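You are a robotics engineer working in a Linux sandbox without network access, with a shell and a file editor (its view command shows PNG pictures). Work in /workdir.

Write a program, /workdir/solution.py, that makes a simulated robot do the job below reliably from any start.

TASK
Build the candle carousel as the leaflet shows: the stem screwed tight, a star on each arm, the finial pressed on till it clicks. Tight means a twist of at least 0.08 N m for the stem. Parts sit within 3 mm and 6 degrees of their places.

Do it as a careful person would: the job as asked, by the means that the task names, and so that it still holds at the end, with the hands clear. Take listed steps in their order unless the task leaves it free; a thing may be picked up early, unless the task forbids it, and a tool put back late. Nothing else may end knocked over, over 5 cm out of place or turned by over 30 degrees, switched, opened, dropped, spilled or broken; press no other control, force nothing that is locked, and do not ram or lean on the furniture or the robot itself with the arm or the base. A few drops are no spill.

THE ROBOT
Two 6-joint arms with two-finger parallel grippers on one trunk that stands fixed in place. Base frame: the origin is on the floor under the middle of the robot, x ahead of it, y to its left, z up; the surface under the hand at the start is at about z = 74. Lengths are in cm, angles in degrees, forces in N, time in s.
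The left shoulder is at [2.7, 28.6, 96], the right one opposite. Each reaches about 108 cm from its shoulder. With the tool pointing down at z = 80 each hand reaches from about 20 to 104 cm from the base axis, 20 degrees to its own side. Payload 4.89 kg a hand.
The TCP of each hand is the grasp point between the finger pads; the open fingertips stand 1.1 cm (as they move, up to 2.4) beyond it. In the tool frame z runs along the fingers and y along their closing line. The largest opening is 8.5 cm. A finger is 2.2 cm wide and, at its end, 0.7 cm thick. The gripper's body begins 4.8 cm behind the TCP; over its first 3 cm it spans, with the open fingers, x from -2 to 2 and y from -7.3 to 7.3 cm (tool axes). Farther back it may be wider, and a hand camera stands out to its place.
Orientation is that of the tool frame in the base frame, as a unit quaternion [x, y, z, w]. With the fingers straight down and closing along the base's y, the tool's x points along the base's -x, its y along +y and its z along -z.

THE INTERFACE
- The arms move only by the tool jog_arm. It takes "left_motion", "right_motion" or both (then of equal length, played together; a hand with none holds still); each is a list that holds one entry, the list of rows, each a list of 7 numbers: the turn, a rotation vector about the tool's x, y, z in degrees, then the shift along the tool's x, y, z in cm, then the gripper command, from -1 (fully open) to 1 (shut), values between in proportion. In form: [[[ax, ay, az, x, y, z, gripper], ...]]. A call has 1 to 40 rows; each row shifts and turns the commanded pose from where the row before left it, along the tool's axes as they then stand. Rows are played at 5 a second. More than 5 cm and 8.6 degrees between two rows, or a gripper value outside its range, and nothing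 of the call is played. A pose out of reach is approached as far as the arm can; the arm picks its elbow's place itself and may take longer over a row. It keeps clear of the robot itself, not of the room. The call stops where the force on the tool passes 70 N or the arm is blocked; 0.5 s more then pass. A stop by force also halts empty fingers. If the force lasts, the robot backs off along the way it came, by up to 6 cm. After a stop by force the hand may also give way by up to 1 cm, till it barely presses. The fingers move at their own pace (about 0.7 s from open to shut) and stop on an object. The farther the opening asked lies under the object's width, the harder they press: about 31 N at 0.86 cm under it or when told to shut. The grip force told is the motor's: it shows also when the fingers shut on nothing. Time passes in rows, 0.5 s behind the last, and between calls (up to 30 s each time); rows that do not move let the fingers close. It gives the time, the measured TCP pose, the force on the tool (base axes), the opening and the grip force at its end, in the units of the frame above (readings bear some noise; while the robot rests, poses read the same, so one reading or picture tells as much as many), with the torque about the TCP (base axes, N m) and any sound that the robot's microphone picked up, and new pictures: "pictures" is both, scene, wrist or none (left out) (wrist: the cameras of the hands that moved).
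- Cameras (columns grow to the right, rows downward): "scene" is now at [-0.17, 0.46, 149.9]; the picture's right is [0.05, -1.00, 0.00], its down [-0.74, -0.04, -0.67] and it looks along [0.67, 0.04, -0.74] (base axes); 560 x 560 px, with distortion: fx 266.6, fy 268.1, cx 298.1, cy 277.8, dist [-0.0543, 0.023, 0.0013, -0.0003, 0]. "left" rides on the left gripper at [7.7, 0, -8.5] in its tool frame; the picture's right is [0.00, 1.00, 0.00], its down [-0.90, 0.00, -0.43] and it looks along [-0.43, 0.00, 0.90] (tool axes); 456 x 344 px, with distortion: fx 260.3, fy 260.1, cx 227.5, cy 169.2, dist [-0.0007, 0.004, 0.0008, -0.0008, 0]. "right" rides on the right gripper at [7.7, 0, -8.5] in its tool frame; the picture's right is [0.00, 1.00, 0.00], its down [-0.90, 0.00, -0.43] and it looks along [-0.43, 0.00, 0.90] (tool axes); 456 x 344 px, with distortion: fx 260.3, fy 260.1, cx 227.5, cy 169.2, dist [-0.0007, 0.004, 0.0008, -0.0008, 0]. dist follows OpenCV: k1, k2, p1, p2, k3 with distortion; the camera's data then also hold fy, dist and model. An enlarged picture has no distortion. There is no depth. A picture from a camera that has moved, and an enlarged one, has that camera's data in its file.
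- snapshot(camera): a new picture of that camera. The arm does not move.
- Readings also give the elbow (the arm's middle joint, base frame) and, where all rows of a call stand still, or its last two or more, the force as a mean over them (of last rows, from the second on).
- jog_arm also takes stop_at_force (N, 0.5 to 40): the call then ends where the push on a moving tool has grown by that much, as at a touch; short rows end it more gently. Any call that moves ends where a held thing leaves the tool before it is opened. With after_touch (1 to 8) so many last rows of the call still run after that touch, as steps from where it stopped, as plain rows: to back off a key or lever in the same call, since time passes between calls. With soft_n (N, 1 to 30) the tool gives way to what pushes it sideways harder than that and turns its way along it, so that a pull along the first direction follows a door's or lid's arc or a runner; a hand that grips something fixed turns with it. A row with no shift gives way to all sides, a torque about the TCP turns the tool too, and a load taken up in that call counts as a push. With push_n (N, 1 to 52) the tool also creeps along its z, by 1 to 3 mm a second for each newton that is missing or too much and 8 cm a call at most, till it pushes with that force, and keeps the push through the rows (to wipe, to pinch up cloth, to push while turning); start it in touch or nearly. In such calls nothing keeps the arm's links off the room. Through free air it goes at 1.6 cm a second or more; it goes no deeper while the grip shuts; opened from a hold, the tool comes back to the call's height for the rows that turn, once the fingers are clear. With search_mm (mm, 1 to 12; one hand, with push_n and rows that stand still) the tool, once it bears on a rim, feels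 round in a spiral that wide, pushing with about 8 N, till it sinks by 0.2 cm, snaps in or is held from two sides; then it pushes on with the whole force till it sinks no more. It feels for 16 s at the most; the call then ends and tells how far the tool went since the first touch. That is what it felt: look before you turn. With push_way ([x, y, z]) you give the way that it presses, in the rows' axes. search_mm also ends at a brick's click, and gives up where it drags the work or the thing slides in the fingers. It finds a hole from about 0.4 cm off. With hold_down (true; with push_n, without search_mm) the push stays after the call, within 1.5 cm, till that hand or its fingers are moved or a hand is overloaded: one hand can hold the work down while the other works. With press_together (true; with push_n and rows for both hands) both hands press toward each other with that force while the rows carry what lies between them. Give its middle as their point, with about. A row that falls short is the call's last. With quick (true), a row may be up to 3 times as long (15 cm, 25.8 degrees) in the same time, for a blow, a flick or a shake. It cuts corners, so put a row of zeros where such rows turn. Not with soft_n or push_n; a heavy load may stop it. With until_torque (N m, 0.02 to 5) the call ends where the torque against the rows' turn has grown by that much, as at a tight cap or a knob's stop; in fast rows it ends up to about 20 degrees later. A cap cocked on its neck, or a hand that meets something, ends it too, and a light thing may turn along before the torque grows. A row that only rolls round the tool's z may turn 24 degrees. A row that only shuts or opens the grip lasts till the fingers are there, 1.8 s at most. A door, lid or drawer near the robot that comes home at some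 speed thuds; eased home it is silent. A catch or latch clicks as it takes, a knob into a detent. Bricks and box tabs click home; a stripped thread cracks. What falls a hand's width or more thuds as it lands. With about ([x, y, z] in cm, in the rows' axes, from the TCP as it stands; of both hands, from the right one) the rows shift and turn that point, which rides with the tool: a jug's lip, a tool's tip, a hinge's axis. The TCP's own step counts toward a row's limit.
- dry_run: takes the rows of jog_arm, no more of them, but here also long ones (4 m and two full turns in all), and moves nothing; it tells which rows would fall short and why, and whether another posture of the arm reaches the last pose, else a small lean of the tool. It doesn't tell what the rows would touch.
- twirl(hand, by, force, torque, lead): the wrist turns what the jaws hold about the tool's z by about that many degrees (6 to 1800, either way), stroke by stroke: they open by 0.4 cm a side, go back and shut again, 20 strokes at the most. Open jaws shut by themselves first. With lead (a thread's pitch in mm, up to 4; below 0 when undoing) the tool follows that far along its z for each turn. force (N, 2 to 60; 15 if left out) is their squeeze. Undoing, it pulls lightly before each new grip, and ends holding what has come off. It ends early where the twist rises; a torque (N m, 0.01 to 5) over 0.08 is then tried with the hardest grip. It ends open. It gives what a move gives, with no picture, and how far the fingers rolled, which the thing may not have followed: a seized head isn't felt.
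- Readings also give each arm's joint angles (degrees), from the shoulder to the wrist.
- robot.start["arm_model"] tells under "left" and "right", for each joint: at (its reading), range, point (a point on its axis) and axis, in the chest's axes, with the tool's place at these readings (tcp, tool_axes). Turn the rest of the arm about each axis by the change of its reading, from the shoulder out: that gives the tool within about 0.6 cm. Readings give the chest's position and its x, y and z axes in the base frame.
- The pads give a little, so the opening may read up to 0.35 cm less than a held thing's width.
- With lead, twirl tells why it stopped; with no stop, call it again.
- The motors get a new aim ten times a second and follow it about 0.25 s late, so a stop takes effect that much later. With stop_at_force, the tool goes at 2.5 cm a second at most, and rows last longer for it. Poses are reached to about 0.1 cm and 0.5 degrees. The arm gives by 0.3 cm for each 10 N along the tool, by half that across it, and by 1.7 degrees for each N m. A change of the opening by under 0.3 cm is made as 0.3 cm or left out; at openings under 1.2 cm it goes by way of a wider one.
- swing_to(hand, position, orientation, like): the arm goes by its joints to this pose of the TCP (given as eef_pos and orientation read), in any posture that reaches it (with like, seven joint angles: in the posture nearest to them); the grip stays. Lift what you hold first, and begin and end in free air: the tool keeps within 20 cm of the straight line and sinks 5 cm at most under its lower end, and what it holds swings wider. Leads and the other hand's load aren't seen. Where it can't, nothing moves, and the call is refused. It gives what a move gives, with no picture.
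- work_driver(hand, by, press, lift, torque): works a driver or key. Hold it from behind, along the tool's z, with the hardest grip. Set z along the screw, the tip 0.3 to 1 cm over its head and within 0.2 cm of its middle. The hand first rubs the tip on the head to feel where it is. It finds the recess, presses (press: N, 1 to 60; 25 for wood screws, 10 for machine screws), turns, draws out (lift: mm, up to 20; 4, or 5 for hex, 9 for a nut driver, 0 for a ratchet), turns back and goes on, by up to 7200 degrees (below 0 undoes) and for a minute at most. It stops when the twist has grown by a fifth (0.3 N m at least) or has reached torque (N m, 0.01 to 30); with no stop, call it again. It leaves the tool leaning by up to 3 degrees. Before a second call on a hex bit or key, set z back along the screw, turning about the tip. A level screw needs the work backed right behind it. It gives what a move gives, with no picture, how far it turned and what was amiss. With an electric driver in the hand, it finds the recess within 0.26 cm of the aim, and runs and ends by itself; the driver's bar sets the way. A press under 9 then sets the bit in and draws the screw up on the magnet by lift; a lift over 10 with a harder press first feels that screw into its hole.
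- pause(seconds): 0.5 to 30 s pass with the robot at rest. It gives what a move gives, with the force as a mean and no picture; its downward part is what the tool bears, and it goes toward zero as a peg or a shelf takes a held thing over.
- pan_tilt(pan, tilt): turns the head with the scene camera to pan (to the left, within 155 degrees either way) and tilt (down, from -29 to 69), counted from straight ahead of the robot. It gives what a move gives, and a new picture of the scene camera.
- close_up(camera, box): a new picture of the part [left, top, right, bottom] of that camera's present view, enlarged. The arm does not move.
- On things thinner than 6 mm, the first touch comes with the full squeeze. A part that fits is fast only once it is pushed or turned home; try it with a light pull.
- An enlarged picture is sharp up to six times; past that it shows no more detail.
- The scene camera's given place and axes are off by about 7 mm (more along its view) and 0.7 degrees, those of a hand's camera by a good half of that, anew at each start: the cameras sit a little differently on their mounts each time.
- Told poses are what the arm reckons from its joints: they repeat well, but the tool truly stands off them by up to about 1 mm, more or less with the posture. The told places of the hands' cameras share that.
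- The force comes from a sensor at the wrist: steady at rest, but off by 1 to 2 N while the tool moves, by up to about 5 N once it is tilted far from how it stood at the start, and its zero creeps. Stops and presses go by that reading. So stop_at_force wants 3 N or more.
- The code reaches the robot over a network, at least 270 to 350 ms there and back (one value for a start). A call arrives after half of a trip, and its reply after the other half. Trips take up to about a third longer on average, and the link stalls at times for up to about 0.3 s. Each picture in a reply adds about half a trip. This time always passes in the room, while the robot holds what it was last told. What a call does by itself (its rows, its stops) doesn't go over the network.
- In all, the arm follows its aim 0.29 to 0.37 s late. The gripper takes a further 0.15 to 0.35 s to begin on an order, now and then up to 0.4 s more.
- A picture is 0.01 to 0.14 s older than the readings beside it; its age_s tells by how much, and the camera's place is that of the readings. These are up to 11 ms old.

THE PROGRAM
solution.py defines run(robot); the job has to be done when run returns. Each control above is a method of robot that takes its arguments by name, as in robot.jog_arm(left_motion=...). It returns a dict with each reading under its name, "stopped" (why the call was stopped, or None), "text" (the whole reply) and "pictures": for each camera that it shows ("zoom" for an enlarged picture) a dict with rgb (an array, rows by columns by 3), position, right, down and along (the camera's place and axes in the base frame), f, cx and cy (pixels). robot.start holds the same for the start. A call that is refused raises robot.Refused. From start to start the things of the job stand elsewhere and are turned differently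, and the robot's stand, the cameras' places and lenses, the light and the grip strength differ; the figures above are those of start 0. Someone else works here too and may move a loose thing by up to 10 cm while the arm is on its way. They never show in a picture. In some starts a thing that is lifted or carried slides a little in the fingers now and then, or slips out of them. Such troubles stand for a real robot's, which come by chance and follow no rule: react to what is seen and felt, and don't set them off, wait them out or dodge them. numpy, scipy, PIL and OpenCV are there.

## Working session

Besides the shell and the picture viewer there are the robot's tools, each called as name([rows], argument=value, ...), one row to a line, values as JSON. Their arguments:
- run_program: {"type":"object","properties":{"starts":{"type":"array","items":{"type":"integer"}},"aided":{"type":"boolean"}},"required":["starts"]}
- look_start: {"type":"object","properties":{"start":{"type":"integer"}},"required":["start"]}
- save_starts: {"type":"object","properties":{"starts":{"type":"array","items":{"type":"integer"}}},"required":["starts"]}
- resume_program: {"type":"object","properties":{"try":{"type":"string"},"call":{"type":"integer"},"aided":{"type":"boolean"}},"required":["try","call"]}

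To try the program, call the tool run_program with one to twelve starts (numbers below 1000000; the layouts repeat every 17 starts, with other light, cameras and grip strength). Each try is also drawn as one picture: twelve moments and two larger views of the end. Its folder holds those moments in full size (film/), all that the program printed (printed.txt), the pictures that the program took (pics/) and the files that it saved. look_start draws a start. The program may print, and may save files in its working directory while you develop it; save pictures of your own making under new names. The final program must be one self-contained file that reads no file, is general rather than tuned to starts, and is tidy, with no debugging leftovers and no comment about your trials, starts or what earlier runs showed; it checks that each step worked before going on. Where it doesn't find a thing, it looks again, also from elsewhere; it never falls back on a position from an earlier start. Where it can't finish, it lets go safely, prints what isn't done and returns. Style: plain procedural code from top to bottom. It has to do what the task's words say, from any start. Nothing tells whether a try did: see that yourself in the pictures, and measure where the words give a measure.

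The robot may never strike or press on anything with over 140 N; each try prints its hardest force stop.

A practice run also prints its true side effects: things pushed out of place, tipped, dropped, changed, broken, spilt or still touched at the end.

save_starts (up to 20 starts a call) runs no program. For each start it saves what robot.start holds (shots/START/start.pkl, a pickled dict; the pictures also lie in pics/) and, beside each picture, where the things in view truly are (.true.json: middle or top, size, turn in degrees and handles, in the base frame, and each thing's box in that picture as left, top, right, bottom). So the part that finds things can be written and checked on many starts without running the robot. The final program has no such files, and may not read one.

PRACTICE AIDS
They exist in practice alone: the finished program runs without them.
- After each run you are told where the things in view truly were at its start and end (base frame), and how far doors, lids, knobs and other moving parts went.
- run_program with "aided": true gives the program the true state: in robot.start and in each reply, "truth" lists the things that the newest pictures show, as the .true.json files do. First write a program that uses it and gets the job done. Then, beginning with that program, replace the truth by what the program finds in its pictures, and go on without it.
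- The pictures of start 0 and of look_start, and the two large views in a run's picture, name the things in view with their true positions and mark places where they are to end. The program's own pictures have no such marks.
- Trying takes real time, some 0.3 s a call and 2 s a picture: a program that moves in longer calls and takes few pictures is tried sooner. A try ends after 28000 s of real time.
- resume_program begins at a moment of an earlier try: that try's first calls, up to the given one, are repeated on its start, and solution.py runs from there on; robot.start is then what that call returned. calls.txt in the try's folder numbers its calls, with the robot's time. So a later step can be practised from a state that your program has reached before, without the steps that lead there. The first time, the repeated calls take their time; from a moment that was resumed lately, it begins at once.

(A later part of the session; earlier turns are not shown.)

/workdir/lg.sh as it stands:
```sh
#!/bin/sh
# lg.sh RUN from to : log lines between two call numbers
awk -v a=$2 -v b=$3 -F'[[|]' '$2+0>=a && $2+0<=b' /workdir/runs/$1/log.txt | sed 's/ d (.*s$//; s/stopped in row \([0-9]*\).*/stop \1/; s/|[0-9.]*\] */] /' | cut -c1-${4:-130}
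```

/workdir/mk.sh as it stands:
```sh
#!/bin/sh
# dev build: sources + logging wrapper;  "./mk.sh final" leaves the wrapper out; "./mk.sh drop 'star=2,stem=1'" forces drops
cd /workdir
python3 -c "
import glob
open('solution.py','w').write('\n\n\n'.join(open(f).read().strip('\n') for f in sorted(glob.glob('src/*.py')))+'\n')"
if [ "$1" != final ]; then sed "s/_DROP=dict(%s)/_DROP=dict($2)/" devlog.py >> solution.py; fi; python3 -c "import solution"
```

run_program(starts=[35,37,38,46,47,48,49,50,51,52,53,54], aided=true)

```text
start 35: the program ran to its end; ended at 689 s after 286 calls; force stops 0; side effects: none; picture: runs/025_start35/film.png
truly, at the start (base frame, cm): carousel base middle [87.9, -5.3, 75.3], turned -94.0 degrees; red tea light middle [72.3, -13.8, 74.7], turned 173.0 degrees; red tea light middle [85.0, -19.1, 74.7], turned -149.0 degrees; red tea light middle [83.7, -28.7, 74.7], turned 175.0 degrees; three-armed crown middle [89.6, 23.5, 76.1], turned -111.0 degrees; star charm middle [94.5, -18.7, 78.9], turned 180.0 degrees; star charm middle [94.5, -25.7, 78.9], turned 180.0 degrees; star charm middle [94.4, -32.7, 78.9], turned 180.0 degrees; fan wheel middle [95.3, 34.1, 76.4], turned -111.0 degrees; stem middle [87.5, 13.6, 82.7], turned 159.0 degrees; finial middle [94.0, -41.4, 75.3], turned -171.0 degrees
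truly, at the end (base frame, cm): carousel base middle [71.2, -2.2, 75.3], turned -94.0 degrees; red tea light middle [68.8, -5.8, 75.6], turned -177.0 degrees; red tea light middle [75.6, -2.5, 75.6], turned -124.0 degrees; red tea light middle [69.3, 1.8, 75.6], turned 155.0 degrees; three-armed crown middle [69.6, -2.0, 86.5], turned -93.0 degrees; star charm middle [74.1, -8.0, 84.7], turned -64.0 degrees; star charm middle [64.6, -1.7, 84.7], turned 176.0 degrees; star charm middle [74.9, 3.3, 84.7], turned 57.0 degrees; fan wheel middle [71.3, -2.2, 88.6], turned -138.0 degrees; stem middle [71.2, -2.2, 83.2], turned 155.0 degrees; finial middle [71.2, -2.2, 91.2], turned -145.0 degrees; peg board middle [91.4, 23.9, 75.4], turned -111.0 degrees; star stand middle [94.6, -25.7, 77.6], turned -90.0 degrees
t=683.1 The carousel is built.
real 1155s

start 37: the program ran to its end; ended at 677 s after 289 calls; force stops 0; side effects: none; picture: runs/025_start37/film.png
truly, at the start (base frame, cm): carousel base middle [85.6, -3.9, 75.3], turned -65.0 degrees; red tea light middle [75.8, -19.1, 74.7], turned 153.0 degrees; red tea light middle [76.1, -26.0, 74.7], turned 164.0 degrees; red tea light middle [75.8, -37.3, 74.7], turned -145.0 degrees; three-armed crown middle [89.3, 24.1, 76.1], turned -64.0 degrees; star charm middle [94.9, -27.5, 78.9], turned 167.0 degrees; star charm middle [93.4, -34.3, 78.9], turned 167.0 degrees; star charm middle [91.8, -41.1, 78.9], turned 167.0 degrees; fan wheel middle [85.6, 35.6, 76.4], turned -64.0 degrees; stem middle [95.1, 15.8, 82.7], turned -154.0 degrees; finial middle [71.4, -31.2, 75.3], turned -178.0 degrees; star stand middle [93.5, -34.3, 77.6], turned -103.0 degrees
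truly, at the end (base frame, cm): carousel base middle [71.2, -2.0, 75.3], turned -65.0 degrees; red tea light middle [75.2, -0.1, 75.6], turned 148.0 degrees; red tea light middle [67.6, 0.6, 75.6], turned 174.0 degrees; red tea light middle [70.7, -6.4, 75.6], turned -105.0 degrees; three-armed crown middle [69.7, -2.6, 86.5], turned -66.0 degrees; star charm middle [76.5, -5.8, 84.7], turned -36.0 degrees; star charm middle [65.2, -4.6, 84.7], turned -156.0 degrees; star charm middle [71.9, 4.6, 84.7], turned 83.0 degrees; fan wheel middle [71.2, -2.0, 88.6], turned -96.0 degrees; stem middle [71.2, -2.0, 83.2], turned -159.0 degrees; finial middle [71.2, -2.0, 91.2], turned -153.0 degrees; peg board middle [90.3, 25.7, 75.4], turned -64.0 degrees; star stand middle [93.5, -34.3, 77.6], turned -103.0 degrees
t=671.0 The carousel is built.
real 1142s

start 38: the program ran to its end; ended at 693 s after 285 calls; force stops 0; side effects: none; picture: runs/025_start38/film.png
truly, at the start (base frame, cm): carousel base middle [88.6, -3.5, 75.3], turned -77.0 degrees; red tea light middle [71.6, -14.9, 74.7], turned -145.0 degrees; red tea light middle [80.8, -27.4, 74.7], turned -163.0 degrees; red tea light middle [71.5, -32.4, 74.7], turned 154.0 degrees; three-armed crown middle [82.1, 21.2, 76.1], turned -100.0 degrees; star charm middle [95.3, -22.2, 78.9], turned 177.0 degrees; star charm middle [94.9, -29.2, 78.9], turned 177.0 degrees; star charm middle [94.5, -36.2, 78.9], turned 177.0 degrees; fan wheel middle [85.7, 32.8, 76.4], turned -100.0 degrees; stem middle [82.0, 11.1, 82.7], turned 170.0 degrees; finial middle [87.3, -45.9, 75.3], turned 148.0 degrees; peg board middle [83.9, 22.0, 75.4], turned -100.0 degrees
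truly, at the end (base frame, cm): carousel base middle [71.3, -2.0, 75.3], turned -77.0 degrees; red tea light middle [68.2, 1.3, 75.6], turned -162.0 degrees; red tea light middle [75.5, -1.1, 75.6], turned -135.0 degrees; red tea light middle [69.9, -6.3, 75.6], turned -178.0 degrees; three-armed crown middle [69.7, -2.4, 86.5], turned -77.0 degrees; star charm middle [75.7, -6.8, 84.7], turned -47.0 degrees; star charm middle [64.9, -3.4, 84.7], turned -169.0 degrees; star charm middle [73.2, 4.3, 84.7], turned 72.0 degrees; fan wheel middle [71.2, -2.0, 88.6], turned -121.0 degrees; stem middle [71.3, -2.0, 83.2], turned 169.0 degrees; finial middle [71.3, -2.0, 91.2], turned -169.0 degrees; peg board middle [83.9, 22.0, 75.4], turned -100.0 degrees; star stand middle [95.1, -29.3, 77.6], turned -93.0 degrees
t=687.5 The carousel is built.
real 1148s

start 46: the program ran to its end; ended at 783 s after 325 calls; force stops 0; side effects: none; picture: runs/025_start46/film.png
truly, at the start (base frame, cm): carousel base middle [89.8, -5.5, 75.3], turned -65.0 degrees; red tea light middle [82.3, -20.0, 74.7], turned 159.0 degrees; red tea light middle [76.6, -26.8, 74.7], turned -174.0 degrees; red tea light middle [76.8, -37.3, 74.7], turned -148.0 degrees; three-armed crown middle [82.7, 23.7, 76.1], turned -91.0 degrees; star charm middle [91.5, -21.2, 78.9], turned -169.0 degrees; star charm middle [92.8, -28.1, 78.9], turned -169.0 degrees; star charm middle [94.2, -35.0, 78.9], turned -169.0 degrees; fan wheel middle [84.5, 35.7, 76.4], turned -91.0 degrees; stem middle [84.1, 13.7, 82.7], turned 179.0 degrees; finial middle [88.8, -42.7, 75.3], turned -155.0 degrees
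truly, at the end (base frame, cm): carousel base middle [71.2, -2.2, 75.3], turned -64.0 degrees; red tea light middle [75.1, -0.3, 75.6], turned -175.0 degrees; red tea light middle [67.6, 0.3, 75.6], turned -163.0 degrees; red tea light middle [71.0, -6.6, 75.6], turned -107.0 degrees; three-armed crown middle [69.8, -2.8, 86.5], turned -64.0 degrees; star charm middle [76.6, -5.8, 84.7], turned -34.0 degrees; star charm middle [65.2, -5.0, 84.7], turned -154.0 degrees; star charm middle [71.7, 4.5, 84.7], turned 86.0 degrees; fan wheel middle [71.2, -2.1, 88.6], turned -110.0 degrees; stem middle [71.2, -2.2, 83.2], turned 175.0 degrees; finial middle [71.2, -2.2, 91.2], turned -115.0 degrees; peg board middle [84.3, 24.7, 75.4], turned -91.0 degrees; star stand middle [93.0, -28.1, 77.6], turned -79.0 degrees
t=776.6 The carousel is built.
real 1317s

start 47: the program ran to its end; ended at 694 s after 303 calls; force stops 0; side effects: none; picture: runs/025_start47/film.png
truly, at the start (base frame, cm): carousel base middle [86.5, -4.1, 75.3], turned -69.0 degrees; red tea light middle [71.8, -10.0, 74.7], turned -161.0 degrees; red tea light middle [78.2, -27.3, 74.7], turned 143.0 degrees; red tea light middle [82.1, -35.6, 74.7], turned 158.0 degrees; three-armed crown middle [89.2, 24.1, 76.1], turned -101.0 degrees; star charm middle [94.1, -26.3, 78.9], turned -175.0 degrees; star charm middle [94.8, -33.2, 78.9], turned -175.0 degrees; star charm middle [95.4, -40.2, 78.9], turned -175.0 degrees; fan wheel middle [93.1, 35.5, 76.4], turned -101.0 degrees; stem middle [88.8, 14.0, 82.7], turned 169.0 degrees; finial middle [84.9, -45.5, 75.3], turned 152.0 degrees; peg board middle [91.0, 24.7, 75.4], turned -101.0 degrees; star stand middle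 [94.9, -33.2, 77.6], turned -85.0 degrees
truly, at the end (base frame, cm): carousel base middle [71.1, 0.1, 75.3], turned -70.0 degrees; red tea light middle [70.3, -4.2, 75.6], turned 158.0 degrees; red tea light middle [67.8, 2.9, 75.6], turned 148.0 degrees; red tea light middle [75.2, 1.6, 75.6], turned 173.0 degrees; three-armed crown middle [69.6, -0.4, 86.5], turned -71.0 degrees; star charm middle [76.1, -4.2, 84.7], turned -41.0 degrees; star charm middle [64.9, -2.0, 84.7], turned -162.0 degrees; star charm middle [72.4, 6.6, 84.7], turned 79.0 degrees; fan wheel middle [71.2, 0.1, 88.6], turned -131.0 degrees; stem middle [71.1, 0.1, 83.2], turned 163.0 degrees; finial middle [71.1, 0.1, 91.2], turned -173.0 degrees; peg board middle [91.0, 24.7, 75.4], turned -101.0 degrees; star stand middle [94.9, -33.2, 77.6], turned -85.0 degrees
t=689.1 The carousel is built.
real 1194s

start 48: the program ran to its end; ended at 688 s after 295 calls; force stops 0; side effects: none; picture: runs/025_start48/film.png
truly, at the start (base frame, cm): carousel base middle [89.6, -7.6, 75.3], turned -100.0 degrees; red tea light middle [76.2, -20.1, 74.7], turned 174.0 degrees; red tea light middle [86.8, -25.5, 74.7], turned 166.0 degrees; red tea light middle [88.4, -32.3, 74.7], turned 164.0 degrees; three-armed crown middle [76.8, 23.3, 76.1], turned -113.0 degrees; star charm middle [97.1, -27.9, 78.9], turned 177.0 degrees; star charm middle [96.7, -34.9, 78.9], turned 177.0 degrees; star charm middle [96.3, -41.9, 78.9], turned 177.0 degrees; fan wheel middle [83.0, 33.7, 76.4], turned -113.0 degrees; stem middle [74.3, 13.5, 82.7], turned 157.0 degrees; finial middle [74.6, -36.9, 75.3], turned -153.0 degrees; peg board middle [78.6, 23.6, 75.4], turned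 -113.0 degrees; star stand middle [96.9, -34.9, 77.6], turned -93.0 degrees
truly, at the end (base frame, cm): carousel base middle [71.1, -2.1, 75.3], turned -100.0 degrees; red tea light middle [75.5, -2.8, 75.6], turned -169.0 degrees; red tea light middle [69.6, 2.1, 75.6], turned -128.0 degrees; red tea light middle [68.3, -5.4, 75.6], turned -176.0 degrees; three-armed crown middle [69.5, -1.8, 86.5], turned -100.0 degrees; star charm middle [73.4, -8.2, 84.7], turned -71.0 degrees; star charm middle [64.6, -0.8, 84.7], turned 169.0 degrees; star charm middle [75.3, 3.0, 84.7], turned 49.0 degrees; fan wheel middle [71.1, -2.0, 88.6], turned -145.0 degrees; stem middle [71.1, -2.1, 83.2], turned 147.0 degrees; finial middle [71.1, -2.1, 91.2], turned -132.0 degrees; peg board middle [78.6, 23.6, 75.4], turned -113.0 degrees; star stand middle [96.9, -34.9, 77.6], turned -93.0 degrees
t=35.8 Setback: the base slipped out of the fingers.
t=682.4 The carousel is built.
real 1148s

start 49: the program ran to its end; ended at 686 s after 281 calls; force stops 0; side effects: none; picture: runs/025_start49/film.png
truly, at the start (base frame, cm): carousel base middle [86.7, -7.3, 75.3], turned -73.0 degrees; red tea light middle [76.5, -20.2, 74.7], turned -170.0 degrees; red tea light middle [80.1, -28.0, 74.7], turned 171.0 degrees; red tea light middle [72.5, -33.8, 74.7], turned 157.0 degrees; three-armed crown middle [82.7, 18.8, 76.1], turned -103.0 degrees; star charm middle [92.3, -24.0, 78.9], turned 180.0 degrees; star charm middle [92.3, -31.0, 78.9], turned 180.0 degrees; star charm middle [92.3, -38.0, 78.9], turned 180.0 degrees; fan wheel middle [87.0, 30.1, 76.4], turned -103.0 degrees; stem middle [82.0, 8.7, 82.7], turned 167.0 degrees; finial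 middle [88.2, -46.0, 75.3], turned -157.0 degrees; peg board middle [84.5, 19.4, 75.4], turned -103.0 degrees; star stand middle [92.5, -31.0, 77.6], turned -90.0 degrees
truly, at the end (base frame, cm): carousel base middle [71.3, -1.9, 75.3], turned -73.0 degrees; red tea light middle [68.1, 1.1, 75.6], turned -168.0 degrees; red tea light middle [75.4, -0.6, 75.6], turned -173.0 degrees; red tea light middle [70.3, -6.2, 75.6], turned -172.0 degrees; three-armed crown middle [69.7, -2.3, 86.5], turned -73.0 degrees; star charm middle [76.0, -6.3, 84.7], turned -43.0 degrees; star charm middle [65.0, -3.7, 84.7], turned -163.0 degrees; star charm middle [72.8, 4.6, 84.7], turned 76.0 degrees; fan wheel middle [71.3, -1.9, 88.6], turned -134.0 degrees; stem middle [71.3, -1.9, 83.2], turned 154.0 degrees; finial middle [71.3, -1.9, 91.2], turned -139.0 degrees; peg board middle [84.5, 19.4, 75.4], turned -103.0 degrees; star stand middle [92.5, -31.0, 77.6], turned -90.0 degrees
t=680.2 The carousel is built.
real 1135s

start 50: the program ran to its end; ended at 698 s after 284 calls; force stops 0; side effects: none; picture: runs/025_start50/film.png
truly, at the start (base frame, cm): carousel base middle [91.0, -9.3, 75.3], turned -92.0 degrees; red tea light middle [75.4, -11.8, 74.7], turned -145.0 degrees; red tea light middle [80.5, -27.6, 74.7], turned 171.0 degrees; red tea light middle [83.9, -21.3, 74.7], turned 163.0 degrees; three-armed crown middle [83.6, 22.4, 76.1], turned -119.0 degrees; star charm middle [98.4, -24.3, 78.9], turned 167.0 degrees; star charm middle [96.7, -31.1, 78.9], turned 167.0 degrees; star charm middle [95.1, -37.9, 78.9], turned 167.0 degrees; fan wheel middle [90.8, 32.1, 76.4], turned -119.0 degrees; stem middle [80.2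, 12.9, 82.7], turned 151.0 degrees; finial middle [97.8, -45.8, 75.3], turned -160.0 degrees; peg board middle [85.5, 22.5, 75.4], turned -119.0 degrees; star stand middle [96.9, -31.2, 77.6], turned -103.0 degrees
truly, at the end (base frame, cm): carousel base middle [72.5, 0.6, 75.3], turned -92.0 degrees; red tea light middle [70.4, 4.4, 75.6], turned -177.0 degrees; red tea light middle [76.8, 0.3, 75.6], turned -162.0 degrees; red tea light middle [70.2, -3.2, 75.6], turned -170.0 degrees; three-armed crown middle [70.8, 0.6, 86.5], turned -91.0 degrees; star charm middle [75.7, -5.2, 84.7], turned -63.0 degrees; star charm middle [65.9, 0.7, 84.7], turned 179.0 degrees; star charm middle [75.8, 6.2, 84.7], turned 58.0 degrees; fan wheel middle [72.5, 0.5, 88.6], turned -135.0 degrees; stem middle [72.5, 0.6, 83.2], turned 151.0 degrees; finial middle [72.5, 0.6, 91.2], turned -102.0 degrees; peg board middle [85.5, 22.5, 75.4], turned -119.0 degrees; star stand middle [96.9, -31.2, 77.6], turned -104.0 degrees
t=691.8 The carousel is built.
real 1136s

start 51: the program ran to its end; ended at 700 s after 297 calls; force stops 0; side effects: none; picture: runs/025_start51/film.png
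truly, at the start (base frame, cm): carousel base middle [92.1, -2.8, 75.3], turned -89.0 degrees; red tea light middle [74.1, -16.6, 74.7], turned 152.0 degrees; red tea light middle [79.8, -24.3, 74.7], turned -152.0 degrees; red tea light middle [72.0, -29.3, 74.7], turned 176.0 degrees; three-armed crown middle [80.8, 22.3, 76.1], turned -93.0 degrees; star charm middle [92.9, -17.5, 78.9], turned -175.0 degrees; star charm middle [93.5, -24.5, 78.9], turned -175.0 degrees; star charm middle [94.1, -31.5, 78.9], turned -175.0 degrees; fan wheel middle [83.1, 34.2, 76.4], turned -93.0 degrees; stem middle [81.9, 12.2, 82.7], turned 177.0 degrees; finial middle [78.0, -40.0, 75.3], turned 167.0 degrees; peg board middle [82.5, 23.2, 75.4], turned -93.0 degrees
truly, at the end (base frame, cm): carousel base middle [71.3, -1.2, 75.3], turned -90.0 degrees; red tea light middle [69.1, 2.6, 75.6], turned 121.0 degrees; red tea light middle [69.1, -5.1, 75.6], turned -136.0 degrees; red tea light middle [75.7, -1.2, 75.6], turned -169.0 degrees; three-armed crown middle [69.7, -1.3, 86.5], turned -89.0 degrees; star charm middle [74.7, -6.8, 84.7], turned -59.0 degrees; star charm middle [64.8, -1.4, 84.7], turned 180.0 degrees; star charm middle [74.5, 4.5, 84.7], turned 59.0 degrees; fan wheel middle [71.4, -1.3, 88.6], turned -118.0 degrees; stem middle [71.3, -1.2, 83.2], turned 163.0 degrees; finial middle [71.3, -1.2, 91.2], turned -162.0 degrees; peg board middle [82.5, 23.2, 75.4], turned -93.0 degrees; star stand middle [93.7, -24.5, 77.6], turned -85.0 degrees
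t=28.6 Setback: the base was not where the fingers came down.
t=694.0 The carousel is built.
real 1177s

start 52: the program ran to its end; ended at 716 s after 305 calls; force stops 0; side effects: none; picture: runs/025_start52/film.png
truly, at the start (base frame, cm): carousel base middle [87.9, -5.4, 75.3], turned -94.0 degrees; red tea light middle [72.3, -13.8, 74.7], turned 173.0 degrees; red tea light middle [85.0, -19.2, 74.7], turned -149.0 degrees; red tea light middle [83.7, -28.8, 74.7], turned 174.0 degrees; three-armed crown middle [89.6, 23.4, 76.1], turned -111.0 degrees; star charm middle [94.5, -18.7, 78.9], turned 180.0 degrees; star charm middle [94.4, -25.7, 78.9], turned 180.0 degrees; star charm middle [94.4, -32.7, 78.9], turned 180.0 degrees; fan wheel middle [95.3, 34.1, 76.4], turned -111.0 degrees; stem middle [87.5, 13.5, 82.7], turned 159.0 degrees; finial middle [94.0, -41.5, 75.3], turned -171.0 degrees
truly, at the end (base frame, cm): carousel base middle [71.4, -2.0, 75.3], turned -94.0 degrees; red tea light middle [69.0, -5.6, 75.6], turned -176.0 degrees; red tea light middle [69.4, 2.0, 75.6], turned -169.0 degrees; red tea light middle [75.7, -2.3, 75.6], turned -160.0 degrees; three-armed crown middle [69.7, -1.9, 86.5], turned -94.0 degrees; star charm middle [74.2, -7.8, 84.7], turned -64.0 degrees; star charm middle [64.8, -1.5, 84.7], turned 175.0 degrees; star charm middle [75.0, 3.5, 84.7], turned 56.0 degrees; fan wheel middle [71.4, -2.0, 88.6], turned -138.0 degrees; stem middle [71.4, -2.0, 83.2], turned 155.0 degrees; finial middle [71.4, -2.0, 91.2], turned -145.0 degrees; peg board middle [91.4, 23.8, 75.4], turned -111.0 degrees; star stand middle [94.6, -25.7, 77.6], turned -90.0 degrees
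t=709.8 The carousel is built.
real 1206s

start 53: the program ran to its end; ended at 671 s after 280 calls; force stops 0; side effects: none; picture: runs/025_start53/film.png
truly, at the start (base frame, cm): carousel base middle [87.7, -7.7, 75.3], turned -76.0 degrees; red tea light middle [73.9, -13.9, 74.7], turned -162.0 degrees; red tea light middle [76.3, -24.8, 74.7], turned 169.0 degrees; red tea light middle [83.9, -35.4, 74.7], turned 169.0 degrees; three-armed crown middle [92.3, 24.8, 76.1], turned -102.0 degrees; star charm middle [94.1, -24.4, 78.9], turned -169.0 degrees; star charm middle [95.4, -31.2, 78.9], turned -169.0 degrees; star charm middle [96.7, -38.1, 78.9], turned -169.0 degrees; fan wheel middle [96.3, 36.2, 76.4], turned -102.0 degrees; stem middle [91.9, 14.6, 82.7], turned 168.0 degrees; finial middle [76.0, -42.6, 75.3], turned 159.0 degrees; star stand middle [95.6, -31.2, 77.6], turned -79.0 degrees
truly, at the end (base frame, cm): carousel base middle [71.8, -0.8, 75.3], turned -93.0 degrees; red tea light middle [76.2, -1.1, 75.6], turned -150.0 degrees; red tea light middle [69.8, 3.2, 75.6], turned 150.0 degrees; red tea light middle [69.4, -4.5, 75.6], turned -164.0 degrees; three-armed crown middle [70.2, -0.7, 86.5], turned -94.0 degrees; star charm middle [74.7, -6.7, 84.7], turned -63.0 degrees; star charm middle [65.2, -0.3, 84.7], turned 175.0 degrees; star charm middle [75.5, 4.7, 84.7], turned 56.0 degrees; fan wheel middle [71.8, -0.8, 88.6], turned -123.0 degrees; stem middle [71.8, -0.8, 83.2], turned 165.0 degrees; finial middle [71.8, -0.8, 91.2], turned -160.0 degrees; peg board middle [94.1, 25.4, 75.4], turned -102.0 degrees; star stand middle [95.6, -31.2, 77.6], turned -79.0 degrees
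t=665.0 The carousel is built.
real 1097s

start 54: the program ran to its end; ended at 814 s after 338 calls; force stops 0; side effects: none; picture: runs/025_start54/film.png
truly, at the start (base frame, cm): carousel base middle [85.6, -3.9, 75.3], turned -65.0 degrees; red tea light middle [75.8, -19.1, 74.7], turned 153.0 degrees; red tea light middle [76.1, -26.0, 74.7], turned 164.0 degrees; red tea light middle [75.8, -37.3, 74.7], turned -145.0 degrees; three-armed crown middle [89.3, 24.1, 76.1], turned -64.0 degrees; star charm middle [94.9, -27.5, 78.9], turned 167.0 degrees; star charm middle [93.4, -34.3, 78.9], turned 167.0 degrees; star charm middle [91.8, -41.1, 78.9], turned 167.0 degrees; fan wheel middle [85.6, 35.6, 76.4], turned -64.0 degrees; stem middle [95.1, 15.8, 82.7], turned -154.0 degrees; finial middle [71.4, -31.2, 75.3], turned -178.0 degrees; peg board middle [90.3, 25.7, 75.4], turned -64.0 degrees; star stand middle [93.5, -34.3, 77.6], turned -103.0 degrees
truly, at the end (base frame, cm): carousel base middle [71.2, -1.9, 75.3], turned -65.0 degrees; red tea light middle [75.2, -0.1, 75.6], turned 148.0 degrees; red tea light middle [67.6, 0.7, 75.6], turned 177.0 degrees; red tea light middle [70.8, -6.3, 75.6], turned -105.0 degrees; three-armed crown middle [69.7, -2.5, 86.5], turned -67.0 degrees; star charm middle [76.4, -5.8, 84.7], turned -37.0 degrees; star charm middle [65.2, -4.4, 84.7], turned -158.0 degrees; star charm middle [72.0, 4.7, 84.7], turned 84.0 degrees; fan wheel middle [71.3, -1.9, 88.6], turned -96.0 degrees; stem middle [71.2, -1.9, 83.2], turned -160.0 degrees; finial middle [71.2, -1.9, 91.2], turned -153.0 degrees; peg board middle [90.3, 25.7, 75.4], turned -64.0 degrees; star stand middle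 [93.5, -34.3, 77.6], turned -103.0 degrees
t=394.4 Setback: the star slipped out of the fingers.
t=808.2 The carousel is built.
real 1337s
```

```bash
cd /workdir && ls runs/025_start46 && grep -n "is_seated.*False\|crown_turn\|MAKE" runs/025_start46/log.txt | cut -c1-120; echo; grep "sight base\|twirl" runs/025_start53/log.txt | cut -c1-150
```

```text
calls.txt
film
film.png
log.txt
pics
printed.txt
rec.pkl
solution.py
16:[32|55.0] is_seated tea light False d (7.17 -19.76 -0.87) tilt 0.0 dyaw -26.2
33:[52|92.9] is_seated tea light False d (9.07 -27.12 -0.86) tilt 0.1 dyaw -146.1
50:[72|134.9] is_seated tea light False d (5.91 -30.86 -0.87) tilt 0.0 dyaw 93.8
68:[93|176.2] is_seated stem False d (12.86 15.82 -0.73) tilt 0.1 dyaw -26.1
99:[128|334.2] is_seated crown False d (13.09 25.85 -10.42) tilt 0.0 dyaw -27.4
118:[155|395.1] is_seated star False d (22.78 -39.15 -5.63) tilt 0.1 dyaw 105.2
138:[182|477.8] is_seated star False d (27.61 -23.15 -5.59) tilt 0.1 dyaw -14.9
158:[201|522.6] is_seated star False d (15.17 -15.45 -5.59) tilt 0.1 dyaw -134.8
178:[227|586.6] crown_turn -0.8
182:[234|601.8] is_seated fan False d (13.23 37.83 -12.29) tilt 0.1 dyaw -86.5
200:[255|652.6] is_seated finial False d (17.64 -40.52 -15.87) tilt 0.1 dyaw -26.1
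213:[272|688.6] is_seated finial False d (0.10 -0.02 0.57) tilt 1.0 dyaw 0.3
221:[284|708.1] is_seated finial False d (0.08 0.01 0.48) tilt 0.5 dyaw 0.2
229:[292|721.4] is_seated finial False d (-0.07 -0.05 0.69) tilt 0.2 dyaw 0.2
237:[302|737.7] is_seated finial False d (0.10 0.01 0.50) tilt 0.3 dyaw 0.2

[16|17.9]    sight base 0.63 (87.69 -7.70 73.96) yaw 13.7 tilt 0.0 d (0.09 0.30 -0.04) (-0.0 -0.0 13.7) 2.9s
[19|24.6]    sight base 0.56 (87.68 -7.71 73.99) yaw 13.6 tilt 0.1 d (-0.00 -0.01 0.03) (-0.1 -0.0 -0.1) 0.9s
[24|36.6]    sight base 0.57 (71.84 -0.82 74.02) yaw -3.5 tilt 0.0 d (0.03 0.01 0.06) (-0.0 -0.0 -17.3) 1.7s
[38|62.7]    sight base 0.56 (71.81 -0.80 73.99) yaw -3.5 tilt 0.0 d (-0.04 0.01 -0.03) (-0.0 0.0 0.0) 0.7s
[54|95.9]    sight base 0.56 (71.81 -0.82 73.97) yaw -3.5 tilt 0.0 d (-0.00 -0.02 -0.02) (-0.0 0.0 0.0) 0.6s
[70|130.3]    sight base 0.59 (71.82 -0.83 73.99) yaw -3.5 tilt 0.1 d (0.02 -0.01 0.02) (-0.0 -0.0 0.0) 0.7s
[92|171.4]    sight base 0.62 (71.75 -0.83 73.91) yaw -3.3 tilt 0.1 d (-0.07 0.00 -0.08) (0.0 0.0 0.2) 0.6s
[104|190.4]    sight base 0.58 (71.75 -0.80 73.94) yaw -3.3 tilt 0.1 d (0.00 0.03 0.03) (0.0 -0.0 -0.1) 0.4s
[110|267.5]     twirl l (71.85 -0.80 86.42) F (-0.3 -0.6 0.4) gap 2.44  ['fingers rolled: 1060.0', 'strokes: 7']
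[111|290.1]     twirl l (71.85 -0.82 86.44) F (0.1 -0.4 0.1) gap 2.44 the twist at the wrist rose to the torque asked for ['fingers rolled: 7.0', 'str
[114|293.7]    sight base 0.58 (71.74 -0.81 73.98) yaw -3.3 tilt 0.1 d (-0.01 -0.00 0.04) (0.0 -0.0 0.0) 0.7s
[129|326.9]    sight base 0.58 (71.76 -0.83 73.91) yaw -3.4 tilt 0.1 d (0.02 -0.03 -0.07) (0.0 -0.0 -0.1) 0.7s
[218|546.6]    sight base 0.54 (71.83 -0.83 73.98) yaw -4.1 tilt 0.1 d (0.08 0.01 0.06) (0.0 0.0 -0.8) 0.8s
[237|583.5]    sight base 0.53 (71.76 -0.80 73.94) yaw -3.4 tilt 0.1 d (-0.07 0.03 -0.04) (0.0 -0.0 0.8) 1.2s
[260|633.7]    sight base 0.48 (71.86 -0.86 73.97) yaw -3.6 tilt 0.1 d (0.10 -0.06 0.03) (-0.0 -0.0 -0.3) 0.6s
[272|651.6]    sight base 0.47 (71.83 -0.84 73.98) yaw -3.3 tilt 0.2 d (-0.03 0.02 0.01) (-0.0 -0.0 0.4) 0.6s
```

```bash
cd /workdir && sh lg.sh 025_start46 255 325 150; grep -c "is_seated finial False d ([-0-9.]\{4,5\} [-0-9.]\{4,5\} 0" runs/0{19,24,25}_*/log.txt | grep -v ":0"
```

```text
[255] sight finial 0.58 (88.85 -42.68 74.12) yaw 0.0 tilt 0.1
[255] is_seated finial False d (17.64 -40.52 -15.87) tilt 0.1 dyaw -26.1
[255] choose_grasp finial att (-9 -15 -1 -6) lean 15
[255] choose_hand right
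[258] sight finial 0.61 (88.91 -42.70 74.10) yaw -0.0 tilt 0.2
[258] home_in miss (0.028 -0.053 -0.011)
[259] set_fingers 0.0 -> 1.45 F(1.2 1.2 0.1)
[263] sight base 0.53 (71.27 -2.11 74.05) yaw 26.1 tilt 0.2
[265] measure_load finial 0.51 (71.08 -2.20 94.24) yaw 40.9 tilt 0.8
[265] measure_load finial 0.50 (71.16 -2.16 94.15) yaw 40.9 tilt 0.0
[270] home_in miss (-0.089 0.062 -0.009)
[271] jog_arm r (70.94 -2.28 93.50) F (0.4 2.1 0.8) gap 1.45 stop 8
[272] measure_load finial 0.51 (71.36 -2.12 90.59) yaw 41.4 tilt 1.0
[272] measure_load finial 0.51 (71.33 -2.14 90.63) yaw 41.4 tilt 1.0
[272] is_seated finial False d (0.10 -0.02 0.57) tilt 1.0 dyaw 0.3
[275] sight base 0.53 (71.30 -2.12 74.07) yaw 26.1 tilt 0.2
[277] measure_load finial 0.50 (71.23 -2.15 94.19) yaw 40.8 tilt 0.3
[277] measure_load finial 0.50 (71.21 -2.16 94.22) yaw 40.8 tilt 0.3
[282] home_in miss (0.057 0.076 0.045)
[283] jog_arm r (70.96 -2.29 93.45) F (1.1 2.1 -0.7) gap 1.45 stop 8
[284] measure_load finial 0.51 (71.37 -2.10 90.52) yaw 41.3 tilt 1.0
[284] measure_load finial 0.50 (71.34 -2.12 90.55) yaw 41.3 tilt 0.5
[284] is_seated finial False d (0.08 0.01 0.48) tilt 0.5 dyaw 0.2
[287] sight base 0.52 (71.24 -2.15 74.06) yaw 26.1 tilt 0.1
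[289] measure_load finial 0.50 (71.24 -2.14 94.27) yaw 40.8 tilt 0.6
[289] measure_load finial 0.50 (71.28 -2.12 94.23) yaw 40.8 tilt 0.1
[290] home_in miss (0.006 0.021 -0.080)
[291] jog_arm r (70.73 -2.40 93.64) F (1.1 1.5 1.4) gap 1.45 stop 8
[292] measure_load finial 0.49 (71.15 -2.19 90.72) yaw 41.3 tilt 0.3
[292] measure_load finial 0.48 (71.13 -2.20 90.75) yaw 41.3 tilt 0.2
[292] is_seated finial False d (-0.07 -0.05 0.69) tilt 0.2 dyaw 0.2
[295] sight base 0.53 (71.22 -2.15 74.06) yaw 26.1 tilt 0.1
[297] measure_load finial 0.50 (71.23 -2.22 94.28) yaw 40.8 tilt 0.1
[297] measure_load finial 0.50 (71.23 -2.21 94.28) yaw 40.8 tilt 0.1
[300] home_in miss (-0.019 -0.009 -0.003)
[301] jog_arm r (70.89 -2.32 93.46) F (0.8 2.8 -1.2) gap 1.45 stop 8
[302] measure_load finial 0.50 (71.31 -2.13 90.55) yaw 41.2 tilt 0.4
[302] measure_load finial 0.50 (71.29 -2.14 90.57) yaw 41.2 tilt 0.3
[302] is_seated finial False d (0.10 0.01 0.50) tilt 0.3 dyaw 0.2
[305] sight base 0.54 (71.24 -2.12 74.05) yaw 26.1 tilt 0.1
[307] measure_load finial 0.50 (71.21 -2.12 94.28) yaw 41.3 tilt 0.2
[307] measure_load finial 0.50 (71.21 -2.12 94.28) yaw 41.3 tilt 0.1
[311] home_in miss (-0.023 0.011 0.041)
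[312] jog_arm r (70.87 -2.27 92.97) F (1.0 1.6 1.4) gap 1.45 stop 14
[313] measure_load finial 0.49 (71.31 -2.06 90.03) yaw 40.8 tilt 0.8
[313] measure_load finial 0.48 (71.27 -2.08 90.08) yaw 40.8 tilt 0.2
[313] is_seated finial True d (0.06 0.05 0.03) tilt 0.2 dyaw -0.3
[314] set_fingers 2.5 -> 2.4 F(0.7 1.7 0.6)
[316] sight finial 0.66 (71.05 -2.16 90.38) yaw 26.1 tilt 0.2
[316] is_seated finial True d (-0.17 -0.03 0.33) tilt 0.2 dyaw -0.0
[317] sight base 0.54 (71.23 -2.13 74.06) yaw 26.1 tilt 0.1
[320] home_in miss (-0.050 0.038 0.007)
[321] jog_arm r (71.11 -1.81 94.99) F (0.1 -0.3 1.4) gap 0.0 stop 23
[322] PRINT The carousel is built.
runs/019_start20/log.txt:2
runs/019_start21/log.txt:2
runs/019_start23/log.txt:2
runs/019_start24/log.txt:2
runs/019_start28/log.txt:2
runs/019_start30/log.txt:2
runs/019_start33/log.txt:2
runs/025_start46/log.txt:4
runs/025_start52/log.txt:1
```

```bash
cd /workdir && cp -r src src_025 && ./mk.sh drop "lift=0.45,star=1,stem=1,finial=1,crown=1,fan=1,**{'tea light':1}"
```

```text
(no output)
```

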